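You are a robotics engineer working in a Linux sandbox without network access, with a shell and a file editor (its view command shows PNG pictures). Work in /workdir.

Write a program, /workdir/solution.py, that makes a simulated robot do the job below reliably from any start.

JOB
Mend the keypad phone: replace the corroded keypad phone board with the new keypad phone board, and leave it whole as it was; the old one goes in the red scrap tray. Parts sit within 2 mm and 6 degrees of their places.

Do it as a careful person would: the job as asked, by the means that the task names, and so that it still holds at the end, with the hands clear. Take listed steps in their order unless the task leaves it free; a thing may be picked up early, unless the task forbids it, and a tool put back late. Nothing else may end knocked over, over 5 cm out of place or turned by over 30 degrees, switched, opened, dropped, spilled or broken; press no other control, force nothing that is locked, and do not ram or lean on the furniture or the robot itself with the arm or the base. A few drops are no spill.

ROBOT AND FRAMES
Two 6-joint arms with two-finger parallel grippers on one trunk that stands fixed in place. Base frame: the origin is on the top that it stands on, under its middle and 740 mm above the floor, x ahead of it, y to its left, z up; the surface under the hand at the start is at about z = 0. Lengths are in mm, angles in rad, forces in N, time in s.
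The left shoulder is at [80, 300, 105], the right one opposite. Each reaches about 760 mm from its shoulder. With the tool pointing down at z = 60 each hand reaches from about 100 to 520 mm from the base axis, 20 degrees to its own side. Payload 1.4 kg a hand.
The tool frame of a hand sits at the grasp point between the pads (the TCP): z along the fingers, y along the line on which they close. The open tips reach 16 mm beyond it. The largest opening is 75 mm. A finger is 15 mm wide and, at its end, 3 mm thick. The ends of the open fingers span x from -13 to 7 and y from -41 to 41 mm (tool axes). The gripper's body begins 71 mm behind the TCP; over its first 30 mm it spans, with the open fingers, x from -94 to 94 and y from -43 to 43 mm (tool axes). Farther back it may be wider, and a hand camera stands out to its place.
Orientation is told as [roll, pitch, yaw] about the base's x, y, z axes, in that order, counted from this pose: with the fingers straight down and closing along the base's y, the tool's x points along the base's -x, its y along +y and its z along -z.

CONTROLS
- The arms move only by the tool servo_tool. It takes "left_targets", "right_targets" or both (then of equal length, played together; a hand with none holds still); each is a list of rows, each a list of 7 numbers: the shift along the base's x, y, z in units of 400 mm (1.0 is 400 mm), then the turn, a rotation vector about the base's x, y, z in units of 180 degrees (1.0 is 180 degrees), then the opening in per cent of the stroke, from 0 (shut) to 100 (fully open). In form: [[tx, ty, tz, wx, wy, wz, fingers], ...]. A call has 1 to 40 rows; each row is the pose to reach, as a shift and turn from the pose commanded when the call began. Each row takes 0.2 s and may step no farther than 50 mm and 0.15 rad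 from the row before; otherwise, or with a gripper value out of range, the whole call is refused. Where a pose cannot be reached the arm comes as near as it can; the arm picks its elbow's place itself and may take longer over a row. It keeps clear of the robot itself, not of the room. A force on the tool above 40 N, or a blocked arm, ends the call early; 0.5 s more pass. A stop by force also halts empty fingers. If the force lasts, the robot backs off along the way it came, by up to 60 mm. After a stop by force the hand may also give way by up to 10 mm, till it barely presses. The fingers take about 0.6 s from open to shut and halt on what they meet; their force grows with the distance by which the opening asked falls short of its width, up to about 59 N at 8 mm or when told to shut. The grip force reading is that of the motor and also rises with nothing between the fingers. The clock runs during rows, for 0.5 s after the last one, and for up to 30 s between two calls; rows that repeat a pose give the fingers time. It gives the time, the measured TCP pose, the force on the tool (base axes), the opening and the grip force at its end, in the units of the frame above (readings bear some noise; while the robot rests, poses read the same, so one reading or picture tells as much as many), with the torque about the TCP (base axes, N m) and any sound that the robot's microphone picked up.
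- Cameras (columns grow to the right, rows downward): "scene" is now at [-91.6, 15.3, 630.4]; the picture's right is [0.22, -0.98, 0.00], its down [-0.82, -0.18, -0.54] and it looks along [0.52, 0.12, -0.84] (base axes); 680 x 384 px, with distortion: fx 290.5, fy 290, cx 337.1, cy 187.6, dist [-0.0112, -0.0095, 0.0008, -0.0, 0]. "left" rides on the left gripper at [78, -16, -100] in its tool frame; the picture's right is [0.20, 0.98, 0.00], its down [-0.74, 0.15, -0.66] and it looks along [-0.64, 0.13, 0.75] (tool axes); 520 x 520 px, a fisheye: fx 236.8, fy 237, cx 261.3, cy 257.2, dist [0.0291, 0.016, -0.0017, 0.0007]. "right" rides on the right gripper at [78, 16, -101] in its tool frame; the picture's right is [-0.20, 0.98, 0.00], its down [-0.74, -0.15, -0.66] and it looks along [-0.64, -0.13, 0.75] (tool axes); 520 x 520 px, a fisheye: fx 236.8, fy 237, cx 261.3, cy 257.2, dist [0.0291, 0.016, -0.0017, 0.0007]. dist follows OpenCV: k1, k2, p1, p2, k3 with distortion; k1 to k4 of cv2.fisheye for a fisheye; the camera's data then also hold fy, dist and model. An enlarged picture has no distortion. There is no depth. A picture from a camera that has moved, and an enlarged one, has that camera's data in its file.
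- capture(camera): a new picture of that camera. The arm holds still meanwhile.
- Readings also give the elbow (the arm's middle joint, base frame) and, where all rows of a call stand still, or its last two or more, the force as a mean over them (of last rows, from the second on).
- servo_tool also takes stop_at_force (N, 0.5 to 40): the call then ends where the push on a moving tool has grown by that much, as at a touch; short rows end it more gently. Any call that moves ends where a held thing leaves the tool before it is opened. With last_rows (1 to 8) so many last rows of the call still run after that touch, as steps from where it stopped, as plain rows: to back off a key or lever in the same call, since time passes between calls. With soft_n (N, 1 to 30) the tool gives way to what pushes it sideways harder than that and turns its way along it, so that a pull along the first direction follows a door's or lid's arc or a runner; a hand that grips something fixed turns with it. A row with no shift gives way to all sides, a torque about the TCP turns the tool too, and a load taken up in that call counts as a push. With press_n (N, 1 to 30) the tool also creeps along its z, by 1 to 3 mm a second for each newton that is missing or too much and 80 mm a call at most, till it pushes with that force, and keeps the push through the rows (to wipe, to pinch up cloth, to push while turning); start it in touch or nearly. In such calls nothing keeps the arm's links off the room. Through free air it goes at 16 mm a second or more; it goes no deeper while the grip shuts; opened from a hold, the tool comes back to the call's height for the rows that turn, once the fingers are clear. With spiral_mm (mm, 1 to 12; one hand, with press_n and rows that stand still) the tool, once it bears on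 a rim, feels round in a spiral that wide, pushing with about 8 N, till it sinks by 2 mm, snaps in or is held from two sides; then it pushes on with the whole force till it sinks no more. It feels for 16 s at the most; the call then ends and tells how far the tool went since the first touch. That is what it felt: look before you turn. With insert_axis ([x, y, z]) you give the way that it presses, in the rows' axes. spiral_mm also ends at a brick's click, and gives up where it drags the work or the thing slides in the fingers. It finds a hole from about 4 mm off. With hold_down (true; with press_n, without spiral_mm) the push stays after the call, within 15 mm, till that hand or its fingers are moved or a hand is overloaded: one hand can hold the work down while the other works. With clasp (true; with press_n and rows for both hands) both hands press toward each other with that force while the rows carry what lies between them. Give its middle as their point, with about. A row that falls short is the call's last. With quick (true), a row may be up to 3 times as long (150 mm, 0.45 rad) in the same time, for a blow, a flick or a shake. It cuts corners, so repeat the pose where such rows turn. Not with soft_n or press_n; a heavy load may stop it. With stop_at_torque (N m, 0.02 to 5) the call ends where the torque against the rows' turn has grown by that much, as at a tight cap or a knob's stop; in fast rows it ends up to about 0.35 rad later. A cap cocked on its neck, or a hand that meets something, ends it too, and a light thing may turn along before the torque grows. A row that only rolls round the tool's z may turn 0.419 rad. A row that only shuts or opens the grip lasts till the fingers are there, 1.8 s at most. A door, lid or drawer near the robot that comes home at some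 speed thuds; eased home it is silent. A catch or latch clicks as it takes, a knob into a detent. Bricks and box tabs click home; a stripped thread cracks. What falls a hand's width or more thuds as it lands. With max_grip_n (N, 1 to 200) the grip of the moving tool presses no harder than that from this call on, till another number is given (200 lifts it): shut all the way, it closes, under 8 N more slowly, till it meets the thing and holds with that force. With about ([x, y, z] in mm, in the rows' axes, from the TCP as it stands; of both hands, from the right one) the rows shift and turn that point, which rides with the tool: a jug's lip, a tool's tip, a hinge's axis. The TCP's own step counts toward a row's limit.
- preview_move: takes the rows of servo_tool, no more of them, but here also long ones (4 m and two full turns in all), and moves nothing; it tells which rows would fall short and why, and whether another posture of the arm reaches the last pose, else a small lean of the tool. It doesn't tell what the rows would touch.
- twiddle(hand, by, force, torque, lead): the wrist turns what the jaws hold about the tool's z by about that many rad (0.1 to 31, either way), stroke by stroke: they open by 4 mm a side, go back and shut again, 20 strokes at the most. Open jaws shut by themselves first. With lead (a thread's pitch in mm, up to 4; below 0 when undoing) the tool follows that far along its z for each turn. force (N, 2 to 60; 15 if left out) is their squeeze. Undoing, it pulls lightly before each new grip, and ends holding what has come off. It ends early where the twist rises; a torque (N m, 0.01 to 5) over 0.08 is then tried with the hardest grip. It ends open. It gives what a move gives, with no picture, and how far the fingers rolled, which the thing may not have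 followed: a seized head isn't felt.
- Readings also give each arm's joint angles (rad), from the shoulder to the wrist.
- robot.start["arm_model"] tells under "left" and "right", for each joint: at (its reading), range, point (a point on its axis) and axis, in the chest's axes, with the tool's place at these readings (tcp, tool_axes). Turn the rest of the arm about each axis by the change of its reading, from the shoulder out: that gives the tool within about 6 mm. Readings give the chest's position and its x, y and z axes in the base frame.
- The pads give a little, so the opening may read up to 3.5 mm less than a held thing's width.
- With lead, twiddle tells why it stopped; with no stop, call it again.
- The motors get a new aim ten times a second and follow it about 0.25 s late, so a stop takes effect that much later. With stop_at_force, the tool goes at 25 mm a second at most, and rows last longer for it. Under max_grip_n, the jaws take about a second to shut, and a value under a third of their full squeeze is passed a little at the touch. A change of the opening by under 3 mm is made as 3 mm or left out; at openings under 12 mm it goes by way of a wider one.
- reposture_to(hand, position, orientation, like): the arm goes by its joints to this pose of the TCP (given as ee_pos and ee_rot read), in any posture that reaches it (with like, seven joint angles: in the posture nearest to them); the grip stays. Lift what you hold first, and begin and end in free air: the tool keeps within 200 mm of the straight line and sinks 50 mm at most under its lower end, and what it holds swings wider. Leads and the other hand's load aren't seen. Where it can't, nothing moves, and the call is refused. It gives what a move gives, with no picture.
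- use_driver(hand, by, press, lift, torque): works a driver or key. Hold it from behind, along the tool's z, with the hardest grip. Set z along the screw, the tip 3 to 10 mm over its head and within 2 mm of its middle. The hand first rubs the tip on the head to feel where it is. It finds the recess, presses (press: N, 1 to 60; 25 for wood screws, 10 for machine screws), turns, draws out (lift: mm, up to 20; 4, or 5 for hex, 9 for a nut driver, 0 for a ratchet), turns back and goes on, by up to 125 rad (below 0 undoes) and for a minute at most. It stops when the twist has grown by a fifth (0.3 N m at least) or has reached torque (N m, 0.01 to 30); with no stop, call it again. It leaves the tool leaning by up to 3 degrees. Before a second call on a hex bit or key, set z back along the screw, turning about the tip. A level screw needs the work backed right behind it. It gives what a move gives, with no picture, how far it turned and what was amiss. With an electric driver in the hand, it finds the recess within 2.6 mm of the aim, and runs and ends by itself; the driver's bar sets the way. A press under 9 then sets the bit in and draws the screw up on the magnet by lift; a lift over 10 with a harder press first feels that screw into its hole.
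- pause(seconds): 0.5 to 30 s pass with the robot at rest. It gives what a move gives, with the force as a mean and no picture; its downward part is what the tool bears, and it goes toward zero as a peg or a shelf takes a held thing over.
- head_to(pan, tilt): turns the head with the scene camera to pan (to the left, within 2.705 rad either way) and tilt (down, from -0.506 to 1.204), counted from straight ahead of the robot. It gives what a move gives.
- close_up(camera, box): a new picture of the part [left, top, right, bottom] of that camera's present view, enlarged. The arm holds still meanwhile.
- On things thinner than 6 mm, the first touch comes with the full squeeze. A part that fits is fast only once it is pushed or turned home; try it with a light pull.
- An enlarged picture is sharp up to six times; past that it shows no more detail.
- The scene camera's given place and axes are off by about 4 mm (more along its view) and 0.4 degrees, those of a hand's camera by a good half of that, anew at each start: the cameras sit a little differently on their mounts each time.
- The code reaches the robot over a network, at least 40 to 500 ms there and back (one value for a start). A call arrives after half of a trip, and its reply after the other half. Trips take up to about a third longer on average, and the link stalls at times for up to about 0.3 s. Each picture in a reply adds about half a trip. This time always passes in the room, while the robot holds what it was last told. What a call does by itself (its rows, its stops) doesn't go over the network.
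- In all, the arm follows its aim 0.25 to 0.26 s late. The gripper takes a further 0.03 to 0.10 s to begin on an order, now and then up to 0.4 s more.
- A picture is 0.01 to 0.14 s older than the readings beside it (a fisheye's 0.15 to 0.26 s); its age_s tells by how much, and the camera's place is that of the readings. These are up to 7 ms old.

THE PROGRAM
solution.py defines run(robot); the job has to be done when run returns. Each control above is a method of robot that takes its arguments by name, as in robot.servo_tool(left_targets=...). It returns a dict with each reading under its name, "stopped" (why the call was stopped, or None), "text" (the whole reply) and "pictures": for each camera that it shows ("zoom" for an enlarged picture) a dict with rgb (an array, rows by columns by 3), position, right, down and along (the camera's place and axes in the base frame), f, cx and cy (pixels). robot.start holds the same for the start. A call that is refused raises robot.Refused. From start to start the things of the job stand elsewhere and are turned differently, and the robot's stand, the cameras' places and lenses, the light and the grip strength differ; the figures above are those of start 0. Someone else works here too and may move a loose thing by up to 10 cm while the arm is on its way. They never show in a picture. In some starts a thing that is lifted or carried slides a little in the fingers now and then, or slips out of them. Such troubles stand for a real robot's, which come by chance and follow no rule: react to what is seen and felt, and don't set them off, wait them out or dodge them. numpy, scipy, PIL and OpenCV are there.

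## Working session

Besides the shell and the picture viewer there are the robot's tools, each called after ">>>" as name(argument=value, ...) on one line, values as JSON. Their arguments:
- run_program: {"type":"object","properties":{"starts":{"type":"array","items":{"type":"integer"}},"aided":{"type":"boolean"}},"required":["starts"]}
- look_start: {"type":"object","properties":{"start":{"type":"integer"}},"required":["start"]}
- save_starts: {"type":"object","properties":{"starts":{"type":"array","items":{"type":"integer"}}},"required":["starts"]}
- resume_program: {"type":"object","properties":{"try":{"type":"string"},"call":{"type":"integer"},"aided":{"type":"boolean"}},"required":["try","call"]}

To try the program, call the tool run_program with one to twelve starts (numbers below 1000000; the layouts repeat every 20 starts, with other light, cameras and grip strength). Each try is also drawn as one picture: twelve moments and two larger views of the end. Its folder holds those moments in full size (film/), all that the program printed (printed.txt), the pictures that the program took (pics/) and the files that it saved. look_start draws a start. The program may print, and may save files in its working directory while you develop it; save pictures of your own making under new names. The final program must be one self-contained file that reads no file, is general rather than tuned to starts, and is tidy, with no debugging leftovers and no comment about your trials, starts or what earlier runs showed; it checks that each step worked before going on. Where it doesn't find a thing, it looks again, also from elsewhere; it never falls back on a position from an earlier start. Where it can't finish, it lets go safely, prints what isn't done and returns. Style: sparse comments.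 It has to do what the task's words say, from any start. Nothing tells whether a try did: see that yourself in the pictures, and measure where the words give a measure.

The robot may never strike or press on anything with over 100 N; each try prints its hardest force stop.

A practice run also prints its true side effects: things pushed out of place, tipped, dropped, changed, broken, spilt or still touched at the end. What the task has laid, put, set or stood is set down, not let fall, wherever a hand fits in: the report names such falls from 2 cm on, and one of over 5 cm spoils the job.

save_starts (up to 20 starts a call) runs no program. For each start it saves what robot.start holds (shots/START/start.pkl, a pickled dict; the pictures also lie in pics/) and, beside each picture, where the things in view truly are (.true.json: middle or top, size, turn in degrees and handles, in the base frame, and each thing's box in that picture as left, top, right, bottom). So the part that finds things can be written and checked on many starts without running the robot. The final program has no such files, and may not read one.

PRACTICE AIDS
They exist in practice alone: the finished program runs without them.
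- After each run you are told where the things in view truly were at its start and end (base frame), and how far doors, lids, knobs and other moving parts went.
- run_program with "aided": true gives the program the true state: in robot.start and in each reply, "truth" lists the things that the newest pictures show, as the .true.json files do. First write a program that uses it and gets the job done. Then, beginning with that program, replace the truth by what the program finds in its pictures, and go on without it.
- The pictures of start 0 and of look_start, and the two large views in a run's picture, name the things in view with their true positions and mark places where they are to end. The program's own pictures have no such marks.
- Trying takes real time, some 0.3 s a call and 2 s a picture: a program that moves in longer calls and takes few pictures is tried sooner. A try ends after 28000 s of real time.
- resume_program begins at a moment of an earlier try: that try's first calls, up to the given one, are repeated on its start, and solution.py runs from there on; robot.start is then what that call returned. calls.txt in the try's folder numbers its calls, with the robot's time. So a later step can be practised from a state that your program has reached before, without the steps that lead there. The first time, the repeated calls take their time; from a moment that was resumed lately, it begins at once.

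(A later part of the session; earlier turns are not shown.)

```bash
cd /workdir && cat src/e_job.py
```

```text
# ---------------------------------------------------------------- the job

BENCH_MIDDLE, BENCH_HALF = (330, 100), (220, 460)
PARK = {'left': pose((340, 400, 110), DOWN), 'right': pose((300, -400, 150), DOWN)}
EMPTY_HEIGHT, CARRY_HEIGHT = 68.0, 49.0
BESIDE_NOTCH = 18.0


def levelled(T):
    return flat(*T[:3, 3], yaw_of(T))


def offset(T):
    """How far a pose is from the origin: sideways, upward, and in degrees."""
    middle = apply(T, (0, 0, SEAT))
    return norm(middle[:2]), middle[2] - SEAT, math.degrees(norm(rotvec(T)))


class Repair:
    def __init__(self, robot):
        self.robot, self.sounds = robot, []
        self.left, self.right = (Hand(robot, side, self.sounds) for side in ('left', 'right'))
        self.clamp, self.back, self.tray = make_clamp(), make_back(), make_tray()
        self.old, self.new = make_board('corroded board'), make_board('new board')
        self.mapped, self.shift = {}, np.zeros(3)
        self.held, self.in_hand = None, None
        self.floor, self.lean = 0.0, 0.0
        self.stack = self.back.top

    def tool(self, x, z):
        """The left tool over a part's axis, with its fingertips at height z."""
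        return pose((x, 0, z), rot((0, -self.lean, 0)) @ DOWN) @ pose((0, 0, -TIP))

    # ---- finding things

    def overview(self):
        picture = self.robot.capture(camera='scene')['pictures']['scene']
        low, high = np.subtract(BENCH_MIDDLE, BENCH_HALF), np.add(BENCH_MIDDLE, BENCH_HALF)
        shot, camera = Shot(picture), camera_pose(picture)
        uv = shot.project(apply(inv(camera), box(low[0], high[0], low[1], high[1], 0, 30)))
        window = np.r_[uv.min(0).clip(0, None), np.minimum(uv.max(0), shot.size - 1)]
        picture = self.robot.close_up(camera='scene', box=window.tolist())['pictures']['zoom']
        return Shot(picture), camera_pose(picture)

    def sight(self, thing, shot, camera, middle, half, z):
        """A thing's level pose by its colours, or None."""
        yaws = np.radians(np.arange(-180, 180, 5) if thing in (self.old, self.new) else np.arange(-90, 90, 5))
        view = TopView(shot, camera, middle, half, z + thing.top)
        twin = self.left.seen.get({self.old: self.new, self.new: self.old}.get(thing))
        for score, x, y, yaw in view.matches(thing.pattern, yaws, norm(thing.half) + 12):
            if score > 0.45 and (twin is None or norm(twin[:2, 3] - (x, y)) > 40):
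                return flat(x, y, z, yaw)

    def survey(self, *things):
        """Looks for things with the head's camera; tells whether all were found."""
        shot, camera = self.overview()
        found = 0
        for thing in things:
            z = MAT + 5 - thing.bottom if isinstance(thing, Part) else 0.0
            T = self.sight(thing, shot, camera, BENCH_MIDDLE, BENCH_HALF, z)
            if T is not None:
                self.mapped[thing], self.left.seen[thing] = T, pose(self.shift) @ T
                found += 1
        return found == len(things)

    def glance(self, hand, thing, around):
        """Looks for a thing in the hand camera's wide view, around a pose."""
        shot = Shot(self.robot.capture(camera=hand.side)['pictures'][hand.side])
        if self.held and hand is self.left:
            shot.block(apply(inv(hand.mount) @ self.in_hand, self.held.body(4)))
        T = self.sight(thing, shot, hand.read @ hand.mount, around[:2, 3], (180, 180), around[2, 3])
        if T is not None:
            hand.seen[thing] = T
        return T is not None

    def measure(self, hand, *things, rough=False):
        """Fits things in one enlarged picture, from where they were last seen."""
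        held = self.held if hand is self.left else None
        if held:
            self.check_grip()
            hand.seen[held] = hand.read @ self.in_hand
        shot = hand.shoot(np.vstack([apply(hand.in_camera(hand.seen[thing]), thing.body(14 if rough else 3))
                                     for thing in things]))
        for thing in sorted(things, key=lambda thing: thing is not held):
            T, in_front = hand.seen[thing], []
            if thing is self.clamp:
                in_front.append(box(-53.8, 53.8, -23.3, 23.3, PLATE, self.stack))
            if held and thing is not held:
                in_front.append(apply(inv(T) @ hand.seen[held], held.body(1.5)))
            view = shot.reduced(thing.outline) if thing.outline else shot
            plans = [(T, (1.2, 2, 0.02, 0.015), 25), (T, (4, 8, 0.08, 0.06), 150)]
            if rough and thing is not held:
                plans = plans[1:] + [(T @ flat(0, 0, 0, math.pi), *plans[1][1:])] * isinstance(thing, Part)
            fits = []
            for start, doubt, tries in plans:
                fits.append(search_shape(view, thing.shape, hand.in_camera(start), doubt, tries,
                                         others=[faces_of(solid) for solid in in_front]))
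                if not rough and fits[-1].share > 0.85:
                    break
            fit = max(fits, key=lambda fit: fit.count)
            if fit.share < (0.6 if thing.outline else 0.78) or fit.count < 60:
                raise Setback(f'the {thing.name} is not where it was')
            hand.seen[thing] = hand.read @ hand.mount @ fit.T
            if thing is held:
                self.in_hand = hand.mount @ fit.T

    def move_to(self, goal):
        """Takes the left hand across the bench; what it holds stays low."""
        sag = self.left.sag[2]
        self.left.travel(lifted(goal, sag), self.floor + sag + (CARRY_HEIGHT if self.held else EMPTY_HEIGHT))
        self.check_grip()

    def hover(self, T, shift=(0, 0, 0)):
        height = self.floor + (CARRY_HEIGHT if self.held else EMPTY_HEIGHT)
        yaw = float(np.clip(wrap(yaw_of(T)), -1.0, 1.0))
        over = flat(*T[:2, 3], height, yaw) @ flat(*shift[:2], 0, shift[2])
        self.move_to(self.left.leaning(over @ self.tool(0, 0)))

    def search(self, thing):
        """Looks all over the bench: from the head, then with the arm aside, then with the hand's camera."""
        if self.survey(thing):
            return
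        self.hover(PARK['left'])
        if self.survey(thing):
            return
        for y in (420, 240, 60, -100):
            T = flat(320, y, self.floor + MAT - thing.bottom)
            self.hover(T)
            if self.glance(self.left, thing, T):
                return
        raise Trouble(f'the {thing.name} is nowhere to be seen')

    def find(self, thing):
        """Brings the left hand over a thing, wherever it has got to, and measures it."""
        hand = self.left
        shifts = [(0, 0, 0), (0, 0, 0), (15, 20, 0.3), (15, -20, -0.3), (-20, 0, 0)]
        lost = thing not in hand.seen
        for attempt, shift in enumerate(2 * shifts):
            if lost or attempt == len(shifts):
                self.search(thing)
            before = hand.seen[thing]
            self.hover(before, np.add(shift, (0, 70 if self.held else 0, 0)))
            lost = not self.glance(hand, thing, before)
            if not lost and norm(hand.seen[thing][:2, 3] - before[:2, 3]) < 35:
                try:
                    return self.measure(hand, thing, rough=True)
                except Setback:
                    self.check_grip()
        raise Trouble(f'the {thing.name} cannot be made out')

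    def find_clamp(self):
        """Also takes the table's height from the clamp, and the lean that reaches all of it."""
        self.find(self.clamp)
        clamp = self.left.seen[self.clamp]
        self.floor = clamp[2, 3]
        shift = clamp[:3, 3] - self.mapped.get(self.clamp, pose())[:3, 3]
        if norm(shift) < 30:
            self.shift = shift
        if not self.held:
            for self.lean in np.radians([0, 4, 8, 12, 16]):
                if self.left.reaches(clamp @ self.tool(BESIDE_NOTCH, 80)):
                    break

    def free_spot(self):
        """A clear place on the mat for the back, near the clamp."""
        view = TopView(*self.overview(), BENCH_MIDDLE, BENCH_HALF, MAT)
        free = cv2.medianBlur((view.tones['mat'] > 0.5).astype(np.uint8), 5)
        for thing, T in self.left.seen.items():
            if thing in (self.clamp, self.tray, self.new):
                corners = (apply(T, thing.body())[:, :2] - self.shift[:2] - view.corner) / view.CELL
                cv2.fillConvexPoly(free, cv2.convexHull(corners.astype(np.int32)), 0)
        room = cv2.distanceTransform(np.pad(free, 1), cv2.DIST_L2, 5)[1:-1, 1:-1] * view.CELL
        clamp, options = self.left.seen[self.clamp], []
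        for yaw in (-0.6, -0.3, 0.0, 0.3, 0.6):
            cover = view.stamp([(-54, 54, -24, 24), (-15, 35, -40, 40)], yaw, 70) > 0
            clearance = cv2.erode(room, cover.astype(np.uint8))
            for j, i in np.argwhere(clearance[::4, ::4] > 10) * 4:
                place = view.corner + view.CELL * np.array([i, j]) + self.shift[:2]
                cost = norm(place - clamp[:2, 3]) - 10 * min(clearance[j, i], 32) + 30 * abs(yaw)
                options.append((cost, *place, yaw))
        for _, x, y, yaw in sorted(options):
            T = pose((x, y, self.floor), clamp[:3, :3] @ rot((0, 0, yaw - yaw_of(clamp))))
            if (norm(T[:2, 3] - self.left.model['point'][0][:2]) > 200
                    and self.left.reaches(T @ self.tool(BESIDE_NOTCH, EMPTY_HEIGHT), 0.1)):
                return lifted(T, MAT - SEAT)
        raise Trouble('there is no room on the mat')

    # ---- handling parts

    def check_grip(self):
        if self.held and abs(self.left.opening - self.held.width + 0.5) > 4:
            part, self.held = self.held, None
            self.left.seen[part] = levelled(self.left.read @ self.in_hand)
            self.left.seen[part][2, 3] = self.floor + MAT + 6 - SEAT
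            raise Setback(f'the {part.name} slipped out of the fingers')

    def grasp(self, part, x=0.0, *nearby):
        hand = self.left
        hand.grip = part.width + 9
        for z, within in ((part.top + 14, 1.5), (part.top + 4, 0.8), *[(part.bite, 0.5)] * 3):
            hand.settle(hand.seen[part] @ self.tool(x, z), within)
            self.measure(hand, part, *nearby)
            miss = gap(hand.seen[part] @ self.tool(x, part.bite), hand.read)
            if abs(miss[2]) < 0.6 and max(abs(miss) * EVEN) < 1.5:
                break
        hand.jaws(0, rest=8, max_grip_n=part.force)
        self.held, self.in_hand = part, inv(hand.read) @ hand.seen[part]
        self.check_grip()

    def raise_by(self, height, pace=3):
        self.left.go(lifted(self.left.aim, height), pace)
        self.check_grip()

    def fetch(self, part):
        """Makes sure that the left hand holds the part, and knows how."""
        if self.held is not part:
            self.find(part)
            self.grasp(part)
            self.raise_by(16)
        self.measure(self.left, part)

    def release(self, room=9):
        part, self.held = self.held, None
        self.left.seen[part] = self.left.read @ self.in_hand
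        self.left.jaws(part.width + room, rest=5)
        self.raise_by(28, pace=5)

    def set_down(self, goal, room=9):
        """Lowers the held part toward a pose of the tool until it bears, and lets it go."""
        hand = self.left
        hand.settle(lifted(goal, 14), 2.0)
        lag = hand.read[2, 3] - hand.aim[2, 3]
        for _ in range(10):
            self.raise_by(-4, pace=2)
            if hand.read[2, 3] - hand.aim[2, 3] > lag + 5:
                break
        self.release(room)

    def place_of(self, part):
        """A part's pose relative to its place in the clamp, as last seen."""
        return inv(self.left.seen[self.clamp]) @ self.left.seen[part]

    def is_home(self, part):
        aside, above, degrees = offset(self.place_of(part))
        return aside < 1.0 and abs(above) < 0.9 and degrees < 1.2

    def line_up(self, height, within):
        """Holds the part straight over its place in the clamp."""
        hand = self.left
        for _ in range(5):
            hand.settle(hand.seen[self.clamp] @ flat(0, 0, height) @ inv(self.in_hand), within)
            self.measure(hand, self.clamp, self.held)
            aside, above, degrees = offset(flat(0, 0, -height) @ self.place_of(self.held))
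            if max(aside, abs(above) / 2, degrees) < within:
                return

    def carry_to_clamp(self):
        hand = self.left
        self.find_clamp()
        self.move_to(hand.seen[self.clamp] @ flat(0, 0, CARRY_HEIGHT - SEAT) @ inv(self.in_hand))
        self.measure(hand, self.clamp, self.held)

    def sink(self, depth):
        """Goes down with a slight wiggle, so that chamfers and pins can guide the part."""
        hand = self.left
        hand.play([moved(hand.aim, np.r_[0.6 * (-1) ** k, 0.6 * (-1) ** (k // 2), -k, 0, 0, 0])
                   for k in range(1, round(depth) + 1)])
        self.check_grip()

    def press(self, force):
        hand, touch = self.left, self.left.aim
        with suppress(Stop):
            hand.play([hand.bent(touch, (0, 0, -f)) for f in np.linspace(4, force, 8)])
            hand.play(hand.path(touch, 10) + hand.shake(touch, 0.7, 8))

    def put_back_on(self):
        """Sets what the left hand holds by the cover into the clamp, and snaps it home."""
        self.line_up(19, 1.5)
        self.line_up(12.5, 0.6)
        self.sounds.clear()
        self.sink(14)
        self.press(28)
        self.stack = self.back.top
        self.release()

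    # ---- opening the phone

    def brace_pose(self, y, z, x=-4):
        """The right tool slanting in from the side, with its tips at (y, z) beside the notch."""
        clamp = self.right.seen[self.clamp]
        tips = apply(clamp, (x, y, z))
        away = tips - self.right.model['point'][0]
        askew = wrap(math.atan2(away[1], away[0]) - math.pi / 2 - yaw_of(clamp))
        swivel = min(0.3 * askew, askew + 1.0)
        axes = clamp[:3, :3] @ rot((0, 0, swivel)) @ rot((math.pi / 4, 0, 0)) @ DOWN
        return pose(tips, axes) @ pose((0, 0, -TIP))

    def brace(self):
        """Sets the right fingertips on the clamp's plate, at the notch in the front shell."""
        hand = self.right
        hand.seen[self.clamp] = levelled(self.left.seen[self.clamp])
        hand.seen[self.clamp][2, 3] = 0
        hand.grip = 75
        hand.travel(self.brace_pose(-40, 90, -20), 90)
        if not self.glance(hand, self.clamp, hand.seen[self.clamp]):
            raise Setback('the right hand does not see the clamp')
        self.measure(hand, self.clamp, rough=True)
        hand.grip = 0
        for y, z, within in ((-42, 45, 2.0), (-35, 26, 1.0), (-31, 21, 0.8)):
            hand.settle(self.brace_pose(y, z), within)
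            self.measure(hand, self.clamp)
        touch = moved(hand.aim, gap(self.brace_pose(-25, 18.8), hand.read))
        hand.play(hand.path(touch, 2) + hand.shake(touch, 0.5, 8))
        return touch

    def bear_on(self, touch, inward, down):
        axes = self.right.seen[self.clamp][:3, :3]
        self.right.go(self.right.bent(touch, axes @ (0, inward, -down)), pace=3)

    def unbrace(self):
        hand = self.right
        if norm(hand.aim[:3, 3] - PARK['right'][:3, 3]) > 1:
            if self.clamp in hand.seen and norm(hand.aim[:3, 3] - hand.seen[self.clamp][:3, 3]) < 70:
                hand.go(self.brace_pose(-42, 32), pace=4)
            hand.travel(PARK['right'], 80)

    def pull(self):
        """Pulls on the frame, harder and harder, until it comes up."""
        hand, start, level = self.left, self.left.aim, self.left.read[2, 3]
        for height in range(9, 58, 3):
            hand.go(lifted(start, height))
            self.check_grip()
            if hand.read[2, 3] > level + 8:
                return
        hand.go(start, pace=4)
        raise Setback('the frame does not let go')

    def pull_back_off(self):
        """Pulls frame, battery and cover off together while the right hand holds the shell."""
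        hand = self.left
        self.move_to(PARK['left'])
        touch = self.brace()
        self.bear_on(touch, 7, 10)
        self.hover(hand.seen[self.clamp])
        self.measure(hand, self.clamp, self.back)
        self.grasp(self.back, BESIDE_NOTCH, self.clamp)
        try:
            self.pull()
        except Setback:
            if self.held:
                self.release()
            raise
        self.unbrace()

    def board_shows(self):
        """Whether the old board lies open in the clamp, judged past the end of the held back."""
        hand = self.left
        self.stack = self.old.top
        self.measure(hand, self.clamp, self.back)
        hand.go(hand.seen[self.clamp] @ flat(0, 0, 20) @ inv(self.in_hand), pace=5)
        hand.go(hand.seen[self.clamp] @ flat(0, 45, 20) @ inv(self.in_hand), pace=8)
        self.measure(hand, self.clamp, self.back)
        T = hand.in_camera(hand.seen[self.clamp])
        shot = hand.shoot(apply(T, self.clamp.body()))
        tones = TopView(shot, inv(T), (0, 0), (80, 50), self.old.top).tones
        return (tones['green'] + tones['gold'])[16:26, 18:36].mean() > 0.3

    def open_phone(self):
        hand = self.left
        if not self.held:
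            self.find_clamp()
            hand.seen.setdefault(self.back, hand.seen[self.clamp])
            self.measure(hand, self.clamp, self.back)
            self.pull_back_off()
        if not self.board_shows():
            self.put_back_on()
            raise Setback('the frame stayed on the shell')

    def lay_back_aside(self):
        self.fetch(self.back)
        spot = self.free_spot()
        self.move_to(lifted(spot @ inv(self.in_hand), 30))
        self.measure(self.left, self.back)
        self.set_down(spot @ inv(self.in_hand))
        self.measure(self.left, self.back)

    # ---- the boards

    def scrap_old_board(self):
        hand, board = self.left, self.old
        hand.seen.setdefault(board, hand.seen[self.clamp])
        self.fetch(board)
        self.find(self.tray)
        for height in (22, 0):
            tray = hand.seen[self.tray]
            goal = hand.leaning(tray @ flat(0, 0, 10 - SEAT + 24) @ inv(self.in_hand), tray[:3, 0])
            if height:
                hand.settle(goal, 2.0)
                self.measure(hand, self.tray, board)
        lean = math.acos(min(1, (goal @ self.in_hand)[:3, 2] @ tray[:3, 2]))
        self.set_down(lifted(goal, -24 + 21.5 * math.sin(lean)), room=7)
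        hand.seen[board] = hand.seen[self.tray] @ flat(0, 0, 8 - SEAT)
        self.measure(hand, self.tray, board)
        corners = apply(inv(hand.seen[self.tray]) @ hand.seen[board], board.body())
        if (abs(corners[:, :2]) > self.tray.half).any() or corners[:, 2].mean() > 18:
            raise Setback('the corroded board is not inside the tray')

    def fit_new_board(self):
        hand, board = self.left, self.new
        self.fetch(board)
        self.carry_to_clamp()
        self.line_up(14, 1.2)
        self.line_up(5, 0.4)
        self.sink(9)
        self.measure(hand, self.clamp, board)
        self.release()
        self.measure(hand, self.clamp, board)
        if not self.is_home(board):
            raise Setback('the new board is not on its pins')

    def close_phone(self):
        self.fetch(self.back)
        self.carry_to_clamp()
        self.put_back_on()
        self.measure(self.left, self.clamp, self.back)
        if not self.is_home(self.back) or 'snap' not in self.sounds:
            raise Setback('the back has not snapped home')

    # ---- the whole

    def recover(self):
        """Gets both hands clear after a setback; the left keeps what it holds."""
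        hand = self.left
        if not self.held:
            hand.jaws(max(hand.opening, 56))
        height = self.floor + (CARRY_HEIGHT if self.held else EMPTY_HEIGHT)
        hand.go(lifted(hand.aim, max(0, height - apply(hand.aim, (0, 0, TIP))[2])), pace=6)
        self.unbrace()

    def attempt(self, step, tries):
        for left in reversed(range(tries)):
            try:
                return step()
            except Setback as setback:
                if not left:
                    raise
                print(f'{setback}; trying again')
                with suppress(Setback):
                    self.recover()

    def run(self):
        self.left.calibrate()
        self.right.calibrate()
        self.survey(self.clamp, self.new, self.tray)
        for step in (self.open_phone, self.lay_back_aside, self.scrap_old_board, self.fit_new_board, self.close_phone):
            self.attempt(step, 3)
        self.move_to(PARK['left'])


def run(robot):
    Repair(robot).run()
```

```bash
cd /workdir && cat src/b_vision.py src/d_things.py
```

```text
# ---------------------------------------------------------------- pictures

def tones_of(rgb, seen):
    """How much each pixel has of each colour of the job, with the pale mat taken as grey."""
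    high = rgb.max(-1)
    pale = seen & (high - rgb.min(-1) < 0.25 * high) & (high > 50)
    grey = np.median(rgb[pale & (high >= np.median(high[pale]))], axis=0) if pale.any() else 160
    r, g, b = np.moveaxis(rgb / grey, -1, 0)
    high, low = np.maximum.reduce([r, g, b]), np.minimum.reduce([r, g, b])
    tones = dict(orange=np.minimum(r - g, 2.5 * (g - b)) / (r + 0.08) * 6 - 0.7,
                 gold=np.minimum(g - b, 1.5 * (r - b)) / (g + 0.08) * 5 - 1.0,
                 green=np.minimum(g - r, 3 * (g - b) + 0.03) / (g + 0.08) * 8 - 0.3,
                 blue=(b - np.maximum(r, g)) / (b + 0.08) * 8 - 1.3,
                 red=np.minimum(r - g, r - b - 2 * (g - b)) / (r + 0.08) * 5 - 0.8,
                 mat=np.minimum(3.2 - 20 * (high - low) / (high + 0.08), 10 * g - 4.5))
    return {name: (tone.clip(0, 1) * seen).astype(np.float32) for name, tone in tones.items()}


class Shot:
    """A picture with its lens, and a mask of what is known to be in the way."""

    def __init__(self, picture):
        self.rgb = cv2.GaussianBlur(picture['rgb'].astype(np.float32), (0, 0), 0.7)
        self.f = float(picture['f'])
        self.centre = np.array([picture['cx'], picture['cy']], float) - 0.4
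        self.fisheye = picture['dist'] if picture.get('model') == 'fisheye' else None
        self.size = np.array(self.rgb.shape[1::-1])
        self.blocked = np.zeros(self.rgb.shape[:2], np.uint8)
        fine = self.rgb[::3, 2:] - self.rgb[::3, :-2]
        self.grain = max(0.6, float(np.median(norm(fine, axis=2))))

    def project(self, points):
        if self.fisheye is None:
            return self.f * points[..., :2] / np.maximum(points[..., 2:], 1.0) + self.centre
        radius = norm(points[..., :2], axis=-1, keepdims=True) + 1e-9
        angle = np.arctan2(radius, points[..., 2:])
        angle = angle * np.polyval([*self.fisheye[::-1], 1], np.minimum(angle, 1.5) ** 2)
        return self.f * angle * points[..., :2] / radius + self.centre

    def block(self, solid, margin=1.0):
        """Marks what a convex solid, given in the camera's frame, covers."""
        outline = cv2.convexHull(self.project(solid).clip(-5000, 5000).round().astype(np.int32))
        width = max(1, round(2 * margin * self.f / solid[:, 2].mean()))
        cv2.fillConvexPoly(self.blocked, outline, 1)
        cv2.polylines(self.blocked, [outline], True, 1, width)

    def reduced(self, tone):
        """The same view with only one colour left, so that only its outline makes edges."""
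        shot = copy.copy(self)
        layer = cv2.GaussianBlur(tones_of(self.rgb, np.ones(self.blocked.shape, bool))[tone], (0, 0), 0.7)
        shot.rgb = np.dstack([60 * layer] * 3)
        return shot

    def sees(self, uv):
        inside = ((uv > 3) & (uv < self.size - 4)).all(-1)
        cell = uv.clip(0, self.size - 1).astype(int)
        return inside & (self.blocked[cell[..., 1], cell[..., 0]] == 0)

    def colours(self, uv):
        uv = uv.astype(np.float32)
        return cv2.remap(self.rgb, uv[..., 0], uv[..., 1], cv2.INTER_LINEAR,
                         borderMode=cv2.BORDER_REPLICATE)

    def edges_near(self, points, along, reach):
        """For each model point the colour steps along its normal, within reach (mm)."""
        uv = self.project(points)
        tangent = self.project(points + 0.1 * along) - uv
        tangent /= norm(tangent, axis=1, keepdims=True) + 1e-9
        normal = tangent[:, ::-1] * (-1, 1)
        width = max(3.0, reach * self.f / np.median(points[:, 2]))
        s = np.arange(-math.ceil(width) - 1, math.ceil(width) + 1.1, 0.5)
        line = uv[:, None] + s[:, None] * normal[:, None]
        profile = sum(self.colours(line + k * tangent[:, None]) for k in (-2, -1, 0, 1, 2)) / 5
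        step = norm(profile[:, 3:] - profile[:, :-3], axis=2)
        before, here, after = step[:, :-2], step[:, 1:-1], step[:, 2:]
        offset = s[2:-3] + 0.25 + 0.25 * (before - after) / np.minimum(before - 2 * here + after, -1e-6)
        peak = (here > before) & (here >= after) & (here > 1.5 * self.grain + 1.0)
        strength = peak * here / (here + 4 * self.grain + 4) * (here / (step.max(1)[:, None] + 1e-6)) ** 0.7
        best = np.argsort(-strength, axis=1)[:, :5]
        return uv, normal, np.take_along_axis(offset, best, 1), np.take_along_axis(strength, best, 1)


# A pose in the camera's frame, and the share and number of edge points that confirm it.
Fit = namedtuple('Fit', 'T share count')


def fit_shape(shot, shape, T, reach, slack=(10, 10, 10, 0.2, 0.2, 0.2), others=()):
    """Refines a shape's pose on the picture's edges; slack is its freedom in its own axes."""
    start, slack = T, np.array(slack, float)
    for width in (reach, reach / 2, 0.6) if reach > 1.5 else (reach, 0.6):
        seen = shape.visible(inv(T)[:3, 3], others) & shot.sees(shot.project(apply(T, shape.points)))
        if seen.sum() < 20:
            return Fit(T, 0.0, 0)
        points = shape.points[seen]
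        uv, normal, offset, strength = shot.edges_near(
            apply(T, points), shape.along[seen] @ T[:3, :3].T, width)
        for sigma in np.geomspace(0.7 * width, max(0.12, 0.15 * width), 7):
            q = apply(T, points)
            scale = shot.f / q[:, 2:]
            miss = (((shot.project(q) - uv) * normal).sum(1)[:, None] - offset) / scale
            blur = np.maximum(sigma, 0.7 / scale)
            score = strength * np.exp(-0.5 * (miss / blur) ** 2)
            pick = np.arange(len(q)), score.argmax(1)
            miss, score = miss[pick], score[pick]
            pull = np.c_[normal, -(normal * q[:, :2]).sum(1) / q[:, 2]] @ T[:3, :3]
            J = np.c_[pull, np.cross(points, pull)]
            weighted = J.T * score / (score + 0.15) / blur[:, 0] ** 2
            away = inv(start) @ T
            gradient = weighted @ miss + np.r_[away[:3, 3], rotvec(away)] / slack ** 2
            T = T @ twist(-np.linalg.solve(weighted @ J + np.diag(slack ** -2), gradient))
    good = (score > 0.05) & (abs(miss) < np.maximum(0.25, 1.0 / scale[:, 0]))
    return Fit(T, good.mean(), int(good.sum()))


def search_shape(shot, shape, T, doubt, tries=40, enough=0.9, **options):
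    """Fits from many starts, scattered by doubt (sideways, depth, tilt, turn), and keeps the best."""
    random, best, centre = np.random.default_rng(0), None, T
    middle = pose(shape.points.mean(0))
    ray = apply(T, middle[:3, 3]) / norm(apply(T, middle[:3, 3]))
    for k in range(tries):
        x = random.normal(size=6) * np.repeat(doubt, (2, 1, 2, 1)) * min(1.0, k / 4)
        start = pose(ray * x[2]) @ centre @ middle @ twist(x * (1, 1, 0, 1, 1, 1)) @ inv(middle)
        fit = fit_shape(shot, shape, start, 3.0 if k % 3 else 1.6, **options)
        fit = fit_shape(shot, shape, fit.T, 1.2, **options)
        if best is None or fit.count > best.count:
            best = fit
        if k >= 7 and best.share >= enough:
            break
        centre = best.T if k % 2 else T
    return best


class TopView:
    """A picture redrawn as a map of one level plane, sorted into the colours of the job."""
    CELL = 2.0

    def __init__(self, shot, camera, middle, half, level):
        self.corner = np.subtract(middle, half)
        x, y = np.meshgrid(*(c + np.arange(4 * h // self.CELL) * self.CELL / 2 - self.CELL / 4
                             for c, h in zip(self.corner, half)))
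        uv = shot.project(apply(inv(camera), np.stack([x, y, np.full_like(x, level)], -1)))
        self.tones = {name: cv2.resize(tone, None, fx=0.5, fy=0.5, interpolation=cv2.INTER_AREA)
                      for name, tone in tones_of(shot.colours(uv), shot.sees(uv)).items()}

    def stamp(self, rectangles, yaw, radius):
        """A kernel that averages over the rectangles, turned by yaw."""
        n = math.ceil(radius / self.CELL)
        x, y = np.meshgrid(*[np.arange(-n, n + 1) * self.CELL] * 2)
        u, v = x * math.cos(yaw) + y * math.sin(yaw), y * math.cos(yaw) - x * math.sin(yaw)
        kernel = sum((np.minimum(u - x0, x1 - u) / self.CELL + 0.5).clip(0, 1) *
                     (np.minimum(v - y0, y1 - v) / self.CELL + 0.5).clip(0, 1)
                     for x0, x1, y0, y1 in rectangles)
        return (kernel / kernel.sum()).astype(np.float32)

    def score(self, pattern, yaw, radius):
        kernels = {}
        for tone, weight, rectangles in pattern:
            kernels[tone] = kernels.get(tone, 0) + weight * self.stamp(rectangles, yaw, radius)
        return sum(cv2.filter2D(self.tones[tone], -1, kernel, borderType=cv2.BORDER_REPLICATE)
                   for tone, kernel in kernels.items())

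    def matches(self, pattern, yaws, radius, count=3):
        """The best separate places of a colour pattern, as (score, x, y, yaw)."""
        scores = np.array([self.score(pattern, yaw, radius) for yaw in yaws])
        best, found = scores.max(0), []
        for _ in range(count):
            _, score, _, cell = cv2.minMaxLoc(best)
            found.append((score, *(self.corner + self.CELL * np.array(cell)),
                          yaws[scores[:, cell[1], cell[0]].argmax()]))
            cv2.circle(best, cell, round(40 / self.CELL), -1, -1)
        return found


# ---------------------------------------------------------------- the things
# Phone parts are described as they sit in the clamp: x runs from the label to the lens,
# and z counts from the table, with the mat's top at MAT.

MAT, PLATE, SEAT, GUIDES = 4.0, 18.0, 22.2, 31.0


class Thing:
    """Edges and colour pattern of a thing, and the box that it fills."""

    def __init__(self, name, shape, pattern, size, bottom, top, outline=None):
        self.name, self.shape, self.pattern, self.outline = name, shape, pattern, outline
        self.half, self.bottom, self.top = np.array(size) / 2, bottom, top

    def body(self, margin=0.0):
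        x, y = self.half + margin
        return box(-x, x, -y, y, self.bottom, self.top)


class Part(Thing):
    """A thing that is gripped across its width, with the fingertips at height bite."""

    def __init__(self, name, shape, pattern, size, top, bite, force):
        super().__init__(name, shape, pattern, size, SEAT, top)
        self.width, self.bite, self.force = size[1], bite, force


def ring(x, y, rim=8):
    return [(-x - rim, -x, -y, y), (x, x + rim, -y, y),
            (-x - rim, x + rim, -y - rim, -y), (-x - rim, x + rim, y, y + rim)]


def patch(tone, x, y):
    """A rectangle of one colour that ends at its border."""
    return [(tone, 1, [(-x, x, -y, y)]), (tone, -1, ring(x, y))]


def make_clamp():
    edges = rectangle(-75, 75, -50, 50, 17.83, 8) + rectangle(-71.53, -66.52, -30.03, 30.03, PLATE)
    solids, tops = [box(-74, 74, -49, 49, MAT, 17.9)], []
    profile = [(7.03, PLATE), (7.03, GUIDES), (2.47, GUIDES), (0, 28), (0, PLATE)]
    for mirror in ((1, 1, 1), (1, -1, 1), (-1, 1, 1), (-1, -1, 1)):
        end = np.array([[(54.33 + d, y, z) for d, z in profile] for y in (10.78, 30.84)]) * mirror
        side = np.array([[(x, 23.8 + d, z) for d, z in profile] for x in (41.3, 54.36)]) * mirror
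        for a, b in (end, side):
            edges += [(a[i], b[i]) for i in range(3)] + [(a[i - 1], a[i]) for i in range(4)]
            edges.append((b[1], b[2]))
            solids.append(np.r_[a, b])
            low, high = solids[-1].min(0), solids[-1].max(0)
            tops.append((low[0], high[0], low[1], high[1]))
        edges += [(end[1, 0], end[1, 1]), (end[1, 0], end[1, 4])]
    pattern = [('orange', 1.5, tops), ('orange', -1.5, [(-75, 75, -50, 50)])]
    return Thing('phone clamp', Shape(edges, solids), pattern, (150, 100), MAT, 28.0)


def make_board(name):
    strip = (-46, -40, -12.7, 12.7)
    edges = slab(-50, 50, -21.5, 21.5, SEAT, 23.4, 2.5) + rectangle(*strip, 23.4)
    edges += slab(-23.2, -9.2, -8, 8, 23.4, 24.4, 1) + slab(18, 40, -13, 13, 23.4, 25.6, 1)
    pattern = patch('green', 50, 21.5) + [('gold', 0.3, [strip])]
    return Part(name, Shape(edges), pattern, (100, 43), 23.4, bite=SEAT - 1.6, force=25)


def make_back():
    edges = rectangle(-54, 54, -23.5, 23.5, 32.97, 4) + circle(42, 0, 33.1, 4.46)
    edges += [((x, -7, 33.2), (x, 7, 33.2)) for x in (17.75, 28.03)]
    return Part('back of the phone', Shape(edges), patch('blue', 54, 23.5), (108, 47), 33.0,
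                bite=SEAT + 1.8, force=55)


def make_tray():
    shape = Shape(slab(-70, 70, -45, 45, 21, 23.3, 9), spacing=2.0)
    return Thing('scrap tray', shape, patch('red', 70, 45), (140, 90), MAT, 24.0, outline='red')
```

```bash
cd /workdir && cat dev/hook.py dev/x2.py dev/see.py dev/mk.sh; ls runs | tail -15
```

```text
np.set_printoptions(precision=2, suppress=True, linewidth=200)
import pickle, traceback
LOG=[]; OUT=open('trace.txt','w'); STATE=dict(n=0,t=0,truth={})
def T_(*a): print(f"[{STATE['n']} {STATE['t']:.0f}s]",*a,file=OUT,flush=True)
def deg(T): return np.r_[apply(T,(0,0,SEAT))-(0,0,SEAT),np.degrees(rotvec(T))]
class Spy:
    def __init__(s,r): s.r=r; s.start=r.start; s.Refused=r.Refused
    def __getattr__(s,name):
        f=getattr(s.r,name)
        def g(**k):
            r=f(**k); STATE['n']+=1; STATE['t']=r.get('time_s',STATE['t'])
            if r.get('stopped'): T_('STOPPED',r['stopped']); print('STOP',STATE['n'],r['stopped'][:90])
            if 'left_ee_pos' in r: STATE['last']=r
            for sd in ('left','right'):
                if sd+'_wrist_force' in r: STATE[sd]=np.array(r[sd+'_wrist_force'])
            if r.get('heard'): T_('HEARD',r['heard'])
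            for key in r:
                if 'out of reach' in key: T_('REACH',r[key]); print('REACH',STATE['n'],r[key][:90])
            for p in r.get('pictures',{}).values(): STATE['pic']=p
            for x in r.get('truth',[]):
                if 'centre' in x:
                    v=(*x['centre'],x['yaw'],x['tilt'])
                    if x['name'] in STATE['truth'] and name!='servo_tool' and np.abs(np.subtract(v,STATE['truth'][x['name']])).max()>2.5: T_('   truth',x['name'],v)
                    if x['name'] not in STATE['truth'] or np.abs(np.subtract(v,STATE['truth'][x['name']])).max()>2.5: STATE['truth'][x['name']]=v
            return r
        return g
def wrapm(cls,name,after=None,enter=False):
    f=getattr(cls,name)
    def g(s,*a,**k):
        names=[getattr(x,'name',getattr(x,'side',x if np.isscalar(x) else '')) for x in a]
        if enter: T_('>',name,*names)
        try: r=f(s,*a,**k)
        except Trouble as e:
            T_('!',name,*names,e); raise
        if after: after(s,r,*a,**k)
        return r
    setattr(cls,name,g)
_search=search_shape; FITS=[]
def search_shape(shot,shape,T,doubt,*a,**k):
    f=_search(shot,shape,T,doubt,*a,**k); FITS.append(f'{f.share:.2f}/{f.count}')
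    LOG.append(dict(n=STATE['n'],pic=STATE['pic'],T0=T,T=f.T,share=f.share,size=len(shape.points),others=k.get('others',()),blocked=np.packbits(shot.blocked))); return f
def m_after(s,r,hand,*things,**k):
    t=things[0]; rel=inv(hand.seen[t])@hand.read
    x=f" rel {deg(inv(hand.seen[t])@hand.seen[things[1]])}" if len(things)>1 else ''
    h=f" inhand {deg(s.tool(0,s.held.bite)@s.in_hand)}" if s.held in things else ''
    T_('  m',hand.side[0],[t.name[:5] for t in things],*FITS,'tip',apply(rel,(0,0,16)),np.degrees(rotvec(rel[:3,:3]@DOWN)).round(1),x,h,'f',STATE.get(hand.side),'op',hand.opening); FITS.clear()
wrapm(Repair,'measure',m_after)
wrapm(Repair,'glance',lambda s,r,hand,t,a:T_('  glance',hand.side,t.name,r,hand.seen[t][:3,3] if r else '',round(math.degrees(yaw_of(hand.seen[t]))) if r else '',STATE.get('sc')))
wrapm(Repair,'survey',lambda s,r,*t:T_('survey',[(x.name,s.mapped[x][:2,3],round(math.degrees(yaw_of(s.mapped[x])))) for x in t if x in s.mapped],r))
wrapm(TopView,'matches',lambda s,r,*a:STATE.update(sc=[round(x[0],2) for x in r]))
wrapm(Hand,'calibrate',lambda s,r:(T_('calib',s.side,r,*FITS,s.mount[:3,3]),FITS.clear()))
wrapm(Repair,'bear_on',lambda s,r,*a:T_('  bear',a[1:],apply(inv(s.right.seen[s.clamp])@s.right.read,(0,0,16)),s.right.seen[s.clamp][:3,:3].T@STATE['right']))
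wrapm(Repair,'board_shows',lambda s,r:T_('shows',r))
wrapm(Repair,'free_spot',lambda s,r:T_('spot',r[:3,3],math.degrees(yaw_of(r))))
wrapm(Repair,'press',lambda s,r,f:T_('pressed',s.sounds,STATE['left']))
wrapm(Repair,'raise_by',lambda s,r,*a,**k:T_('  raise',a,(s.left.aim-s.left.read)[:3,3],STATE['left']))
for _n in ('open_phone','lay_back_aside','scrap_old_board','fit_new_board','close_phone','find','fetch','carry_to_clamp','unbrace','grasp','line_up','set_down','release','brace','pull_back_off','put_back_on','recover','search'): wrapm(Repair,_n,enter=True)
_go=Hand.go
def go(s,goal,*a,**k):
    _go(s,goal,*a,**k)
    if s.side=='left' and traceback.extract_stack()[-2].name=='pull': T_('  pull',round(s.aim[2,3]-s.read[2,3],1),round(s.read[2,3],1),STATE['left'].round(1)); STATE['pull']=STATE.get('pull',[])[-1:]+[round(-float(STATE['left'][2]),1)]
Hand.go=go
wrapm(Repair,'pull',lambda s,r,*a:print('pull',STATE['pull'][0],end='; '))
_run=run
def run(robot):
    try: _run(Spy(robot))
    except Exception: traceback.print_exc(file=OUT); print('CRASH',traceback.format_exc()[-400:])
    finally: OUT.close(); pickle.dump(LOG,open('log.pkl','wb'))

_travel=Hand.travel
def travel(s,goal,level):
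    n=STATE['n']; _travel(s,goal,level); g=gap(s.aim,s.read); T_('  travel',s.side[0],s.read[:3,3].round(),'miss',g[:3].round(1),np.degrees(g[3:]).round(1),'calls',STATE['n']-n)
Hand.travel=travel
wrapm(Repair,'find_clamp',lambda s,r:T_('  lean',round(math.degrees(s.lean)),'floor',round(s.floor,1)))

class X(Repair):
    XR,TILT,XL=-2,45,21
    def brace_pose(self, y, z, x=None):
        clamp = self.right.seen[self.clamp]
        tips = apply(clamp, (self.XR if x is None else x, y, z))
        away = tips - self.right.model['point'][0]
        askew = wrap(math.atan2(away[1], away[0]) - math.pi / 2 - yaw_of(clamp))
        swivel = np.clip(min(-0.3,0.3*askew), askew - 0.26, askew + 1.0)
        axes = clamp[:3, :3] @ rot((0, 0, swivel)) @ rot((math.radians(self.TILT), 0, 0)) @ DOWN
        return pose(tips, axes) @ pose((0, 0, -TIP))
    def near(self,H,D):
        hand=self.right
        for y, z, within in ((-36, 25, 1.0), (-31, 21, 0.8)):
            hand.settle(self.brace_pose(y, z), within,3); self.measure(hand, self.clamp)
        touch = moved(hand.aim, gap(self.brace_pose(-25, 19), hand.read))
        axes = hand.seen[self.clamp][:3, :3]
        a=hand.bent(touch,axes@(0,4,-2)); b=hand.bent(touch,axes@(0,H,-D))
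        hand.play(hand.path(touch, 2) + hand.path(a,3,touch)+ hand.shake(a, 0.7, 6)+hand.path(b,4,a)+hand.shake(b,0.7,8))
        f=axes.T@STATE['right']; self.measure(hand,self.clamp)
        return apply(inv(hand.seen[self.clamp])@hand.read,(0,0,16)).round(1).tolist(), f.round().astype(int).tolist()
    def what(s):
        r=s.robot.close_up(camera='left',box=[150,60,370,280]); t={x['name'][:8]:x for x in r['truth'] if 'centre' in x}
        return ' '.join(f"{k[-3:]}{t[k]['centre'][2]:.0f}/{t[k]['tilt']}" for k in ('blue fro','black mi','blue bat') if k in t)
    def run(self):
        L,R=self.left,self.right
        L.calibrate(); R.calibrate(); self.survey(self.clamp); self.find_clamp(); L.seen[self.back]=L.seen[self.clamp]
        self.move_to(PARK['left'])
        R.seen[self.clamp] = levelled(L.seen[self.clamp]); R.seen[self.clamp][2, 3] = 0
        R.travel(self.brace_pose(-40, 90, -30), 90); self.glance(R, self.clamp, R.seen[self.clamp]); self.measure(R, self.clamp, rough=True)
        R.grip=0; R.settle(self.brace_pose(-50,35),2); self.measure(R,self.clamp)
        self.hover(L.seen[self.clamp]); self.measure(L,self.clamp,self.back); self.grasp(self.back,self.XL,self.clamp)
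        for k in range(5):
          try:
            b=self.near(8,11)
            start,level=L.aim,L.read[2,3]; self.sounds.clear(); o=[]
            for h in range(9,58,3):
                n=len(self.sounds); f=-STATE['left'][2]; z=L.read[2,3]-level; L.go(lifted(start,h))
                if self.sounds[n:]: o.append(f"h{h}f{f:.0f}z{z:.0f}"+''.join(x[0] for x in self.sounds[n:]))
                if L.read[2,3]>level+12: break
            w=self.what(); print(*b,' '.join(o),'|',w,end=' ')
            R.go(self.brace_pose(-50,35),pace=4); print('|',self.what()[:9],end=' ')
          except Stop:
            R.note(STATE['last']); R.aim=R.read.copy(); L.note(STATE['last']); L.aim=L.read.copy()
            R.go(self.brace_pose(-50,35),pace=4)
          self.stack=self.old.top
          for j in range(2):
            with suppress(Setback): self.measure(L,self.clamp,self.back); break
            self.raise_by(10)
          self.line_up(19,1.5); self.line_up(12.5,0.8); self.sounds.clear(); self.sink(14); self.press(28); self.stack=self.back.top
          self.measure(L,self.clamp,self.back); print(self.sounds,self.what())
def _run(robot): X(robot).run()
exec(open('dev/lib.py').read())
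run=sys.argv[1]; run=sorted(glob.glob(f'runs/{run}*'))[-1] if not run.startswith('runs') else run
log=pickle.load(open(run+'/log.pkl','rb'))
SH={len(s.points):s for s in (make_clamp().shape,make_back().shape,make_board('').shape,make_tray().shape,finger_outline(75))}
ims=[]
for n in map(int,sys.argv[4:]):
    es=[e for e in log if e['n']==n]
    if not es: print('none',n); continue
    im=None; sc=float(sys.argv[3])
    for size in {e['size'] for e in es}:
        e=max((e for e in es if e['size']==size),key=lambda e:e['share']); sh=SH[size]
        if len(sys.argv)>1 and 'T0' in e and __import__('os').environ.get('G'): im=overlay(e['pic'],e['T0'],sh,e['others'],sc,(255,0,255),im)
        im=overlay(e['pic'],e['T'],sh,e['others'],sc,(0,255,0),im)
    cv2.putText(im,f"{n} "+' '.join(f"{e['share']:.2f}" for e in es),(4,14),0,.5,(255,255,0),1); ims.append(im)
tile(ims,int(sys.argv[2]))
cat src/a_geom.py src/b_vision.py src/c_hand.py src/d_things.py src/e_job.py > solution.py
for f in "$@"; do cat dev/$f.py >> solution.py; done
python3 -m py_compile solution.py
020_start0
020_start15
021_start0
022_start15
023_start15
024_start12
024_start15
025_start1
025_start15
025_start4
025_start7
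026_start1
026_start15
026_start4
026_start7
```

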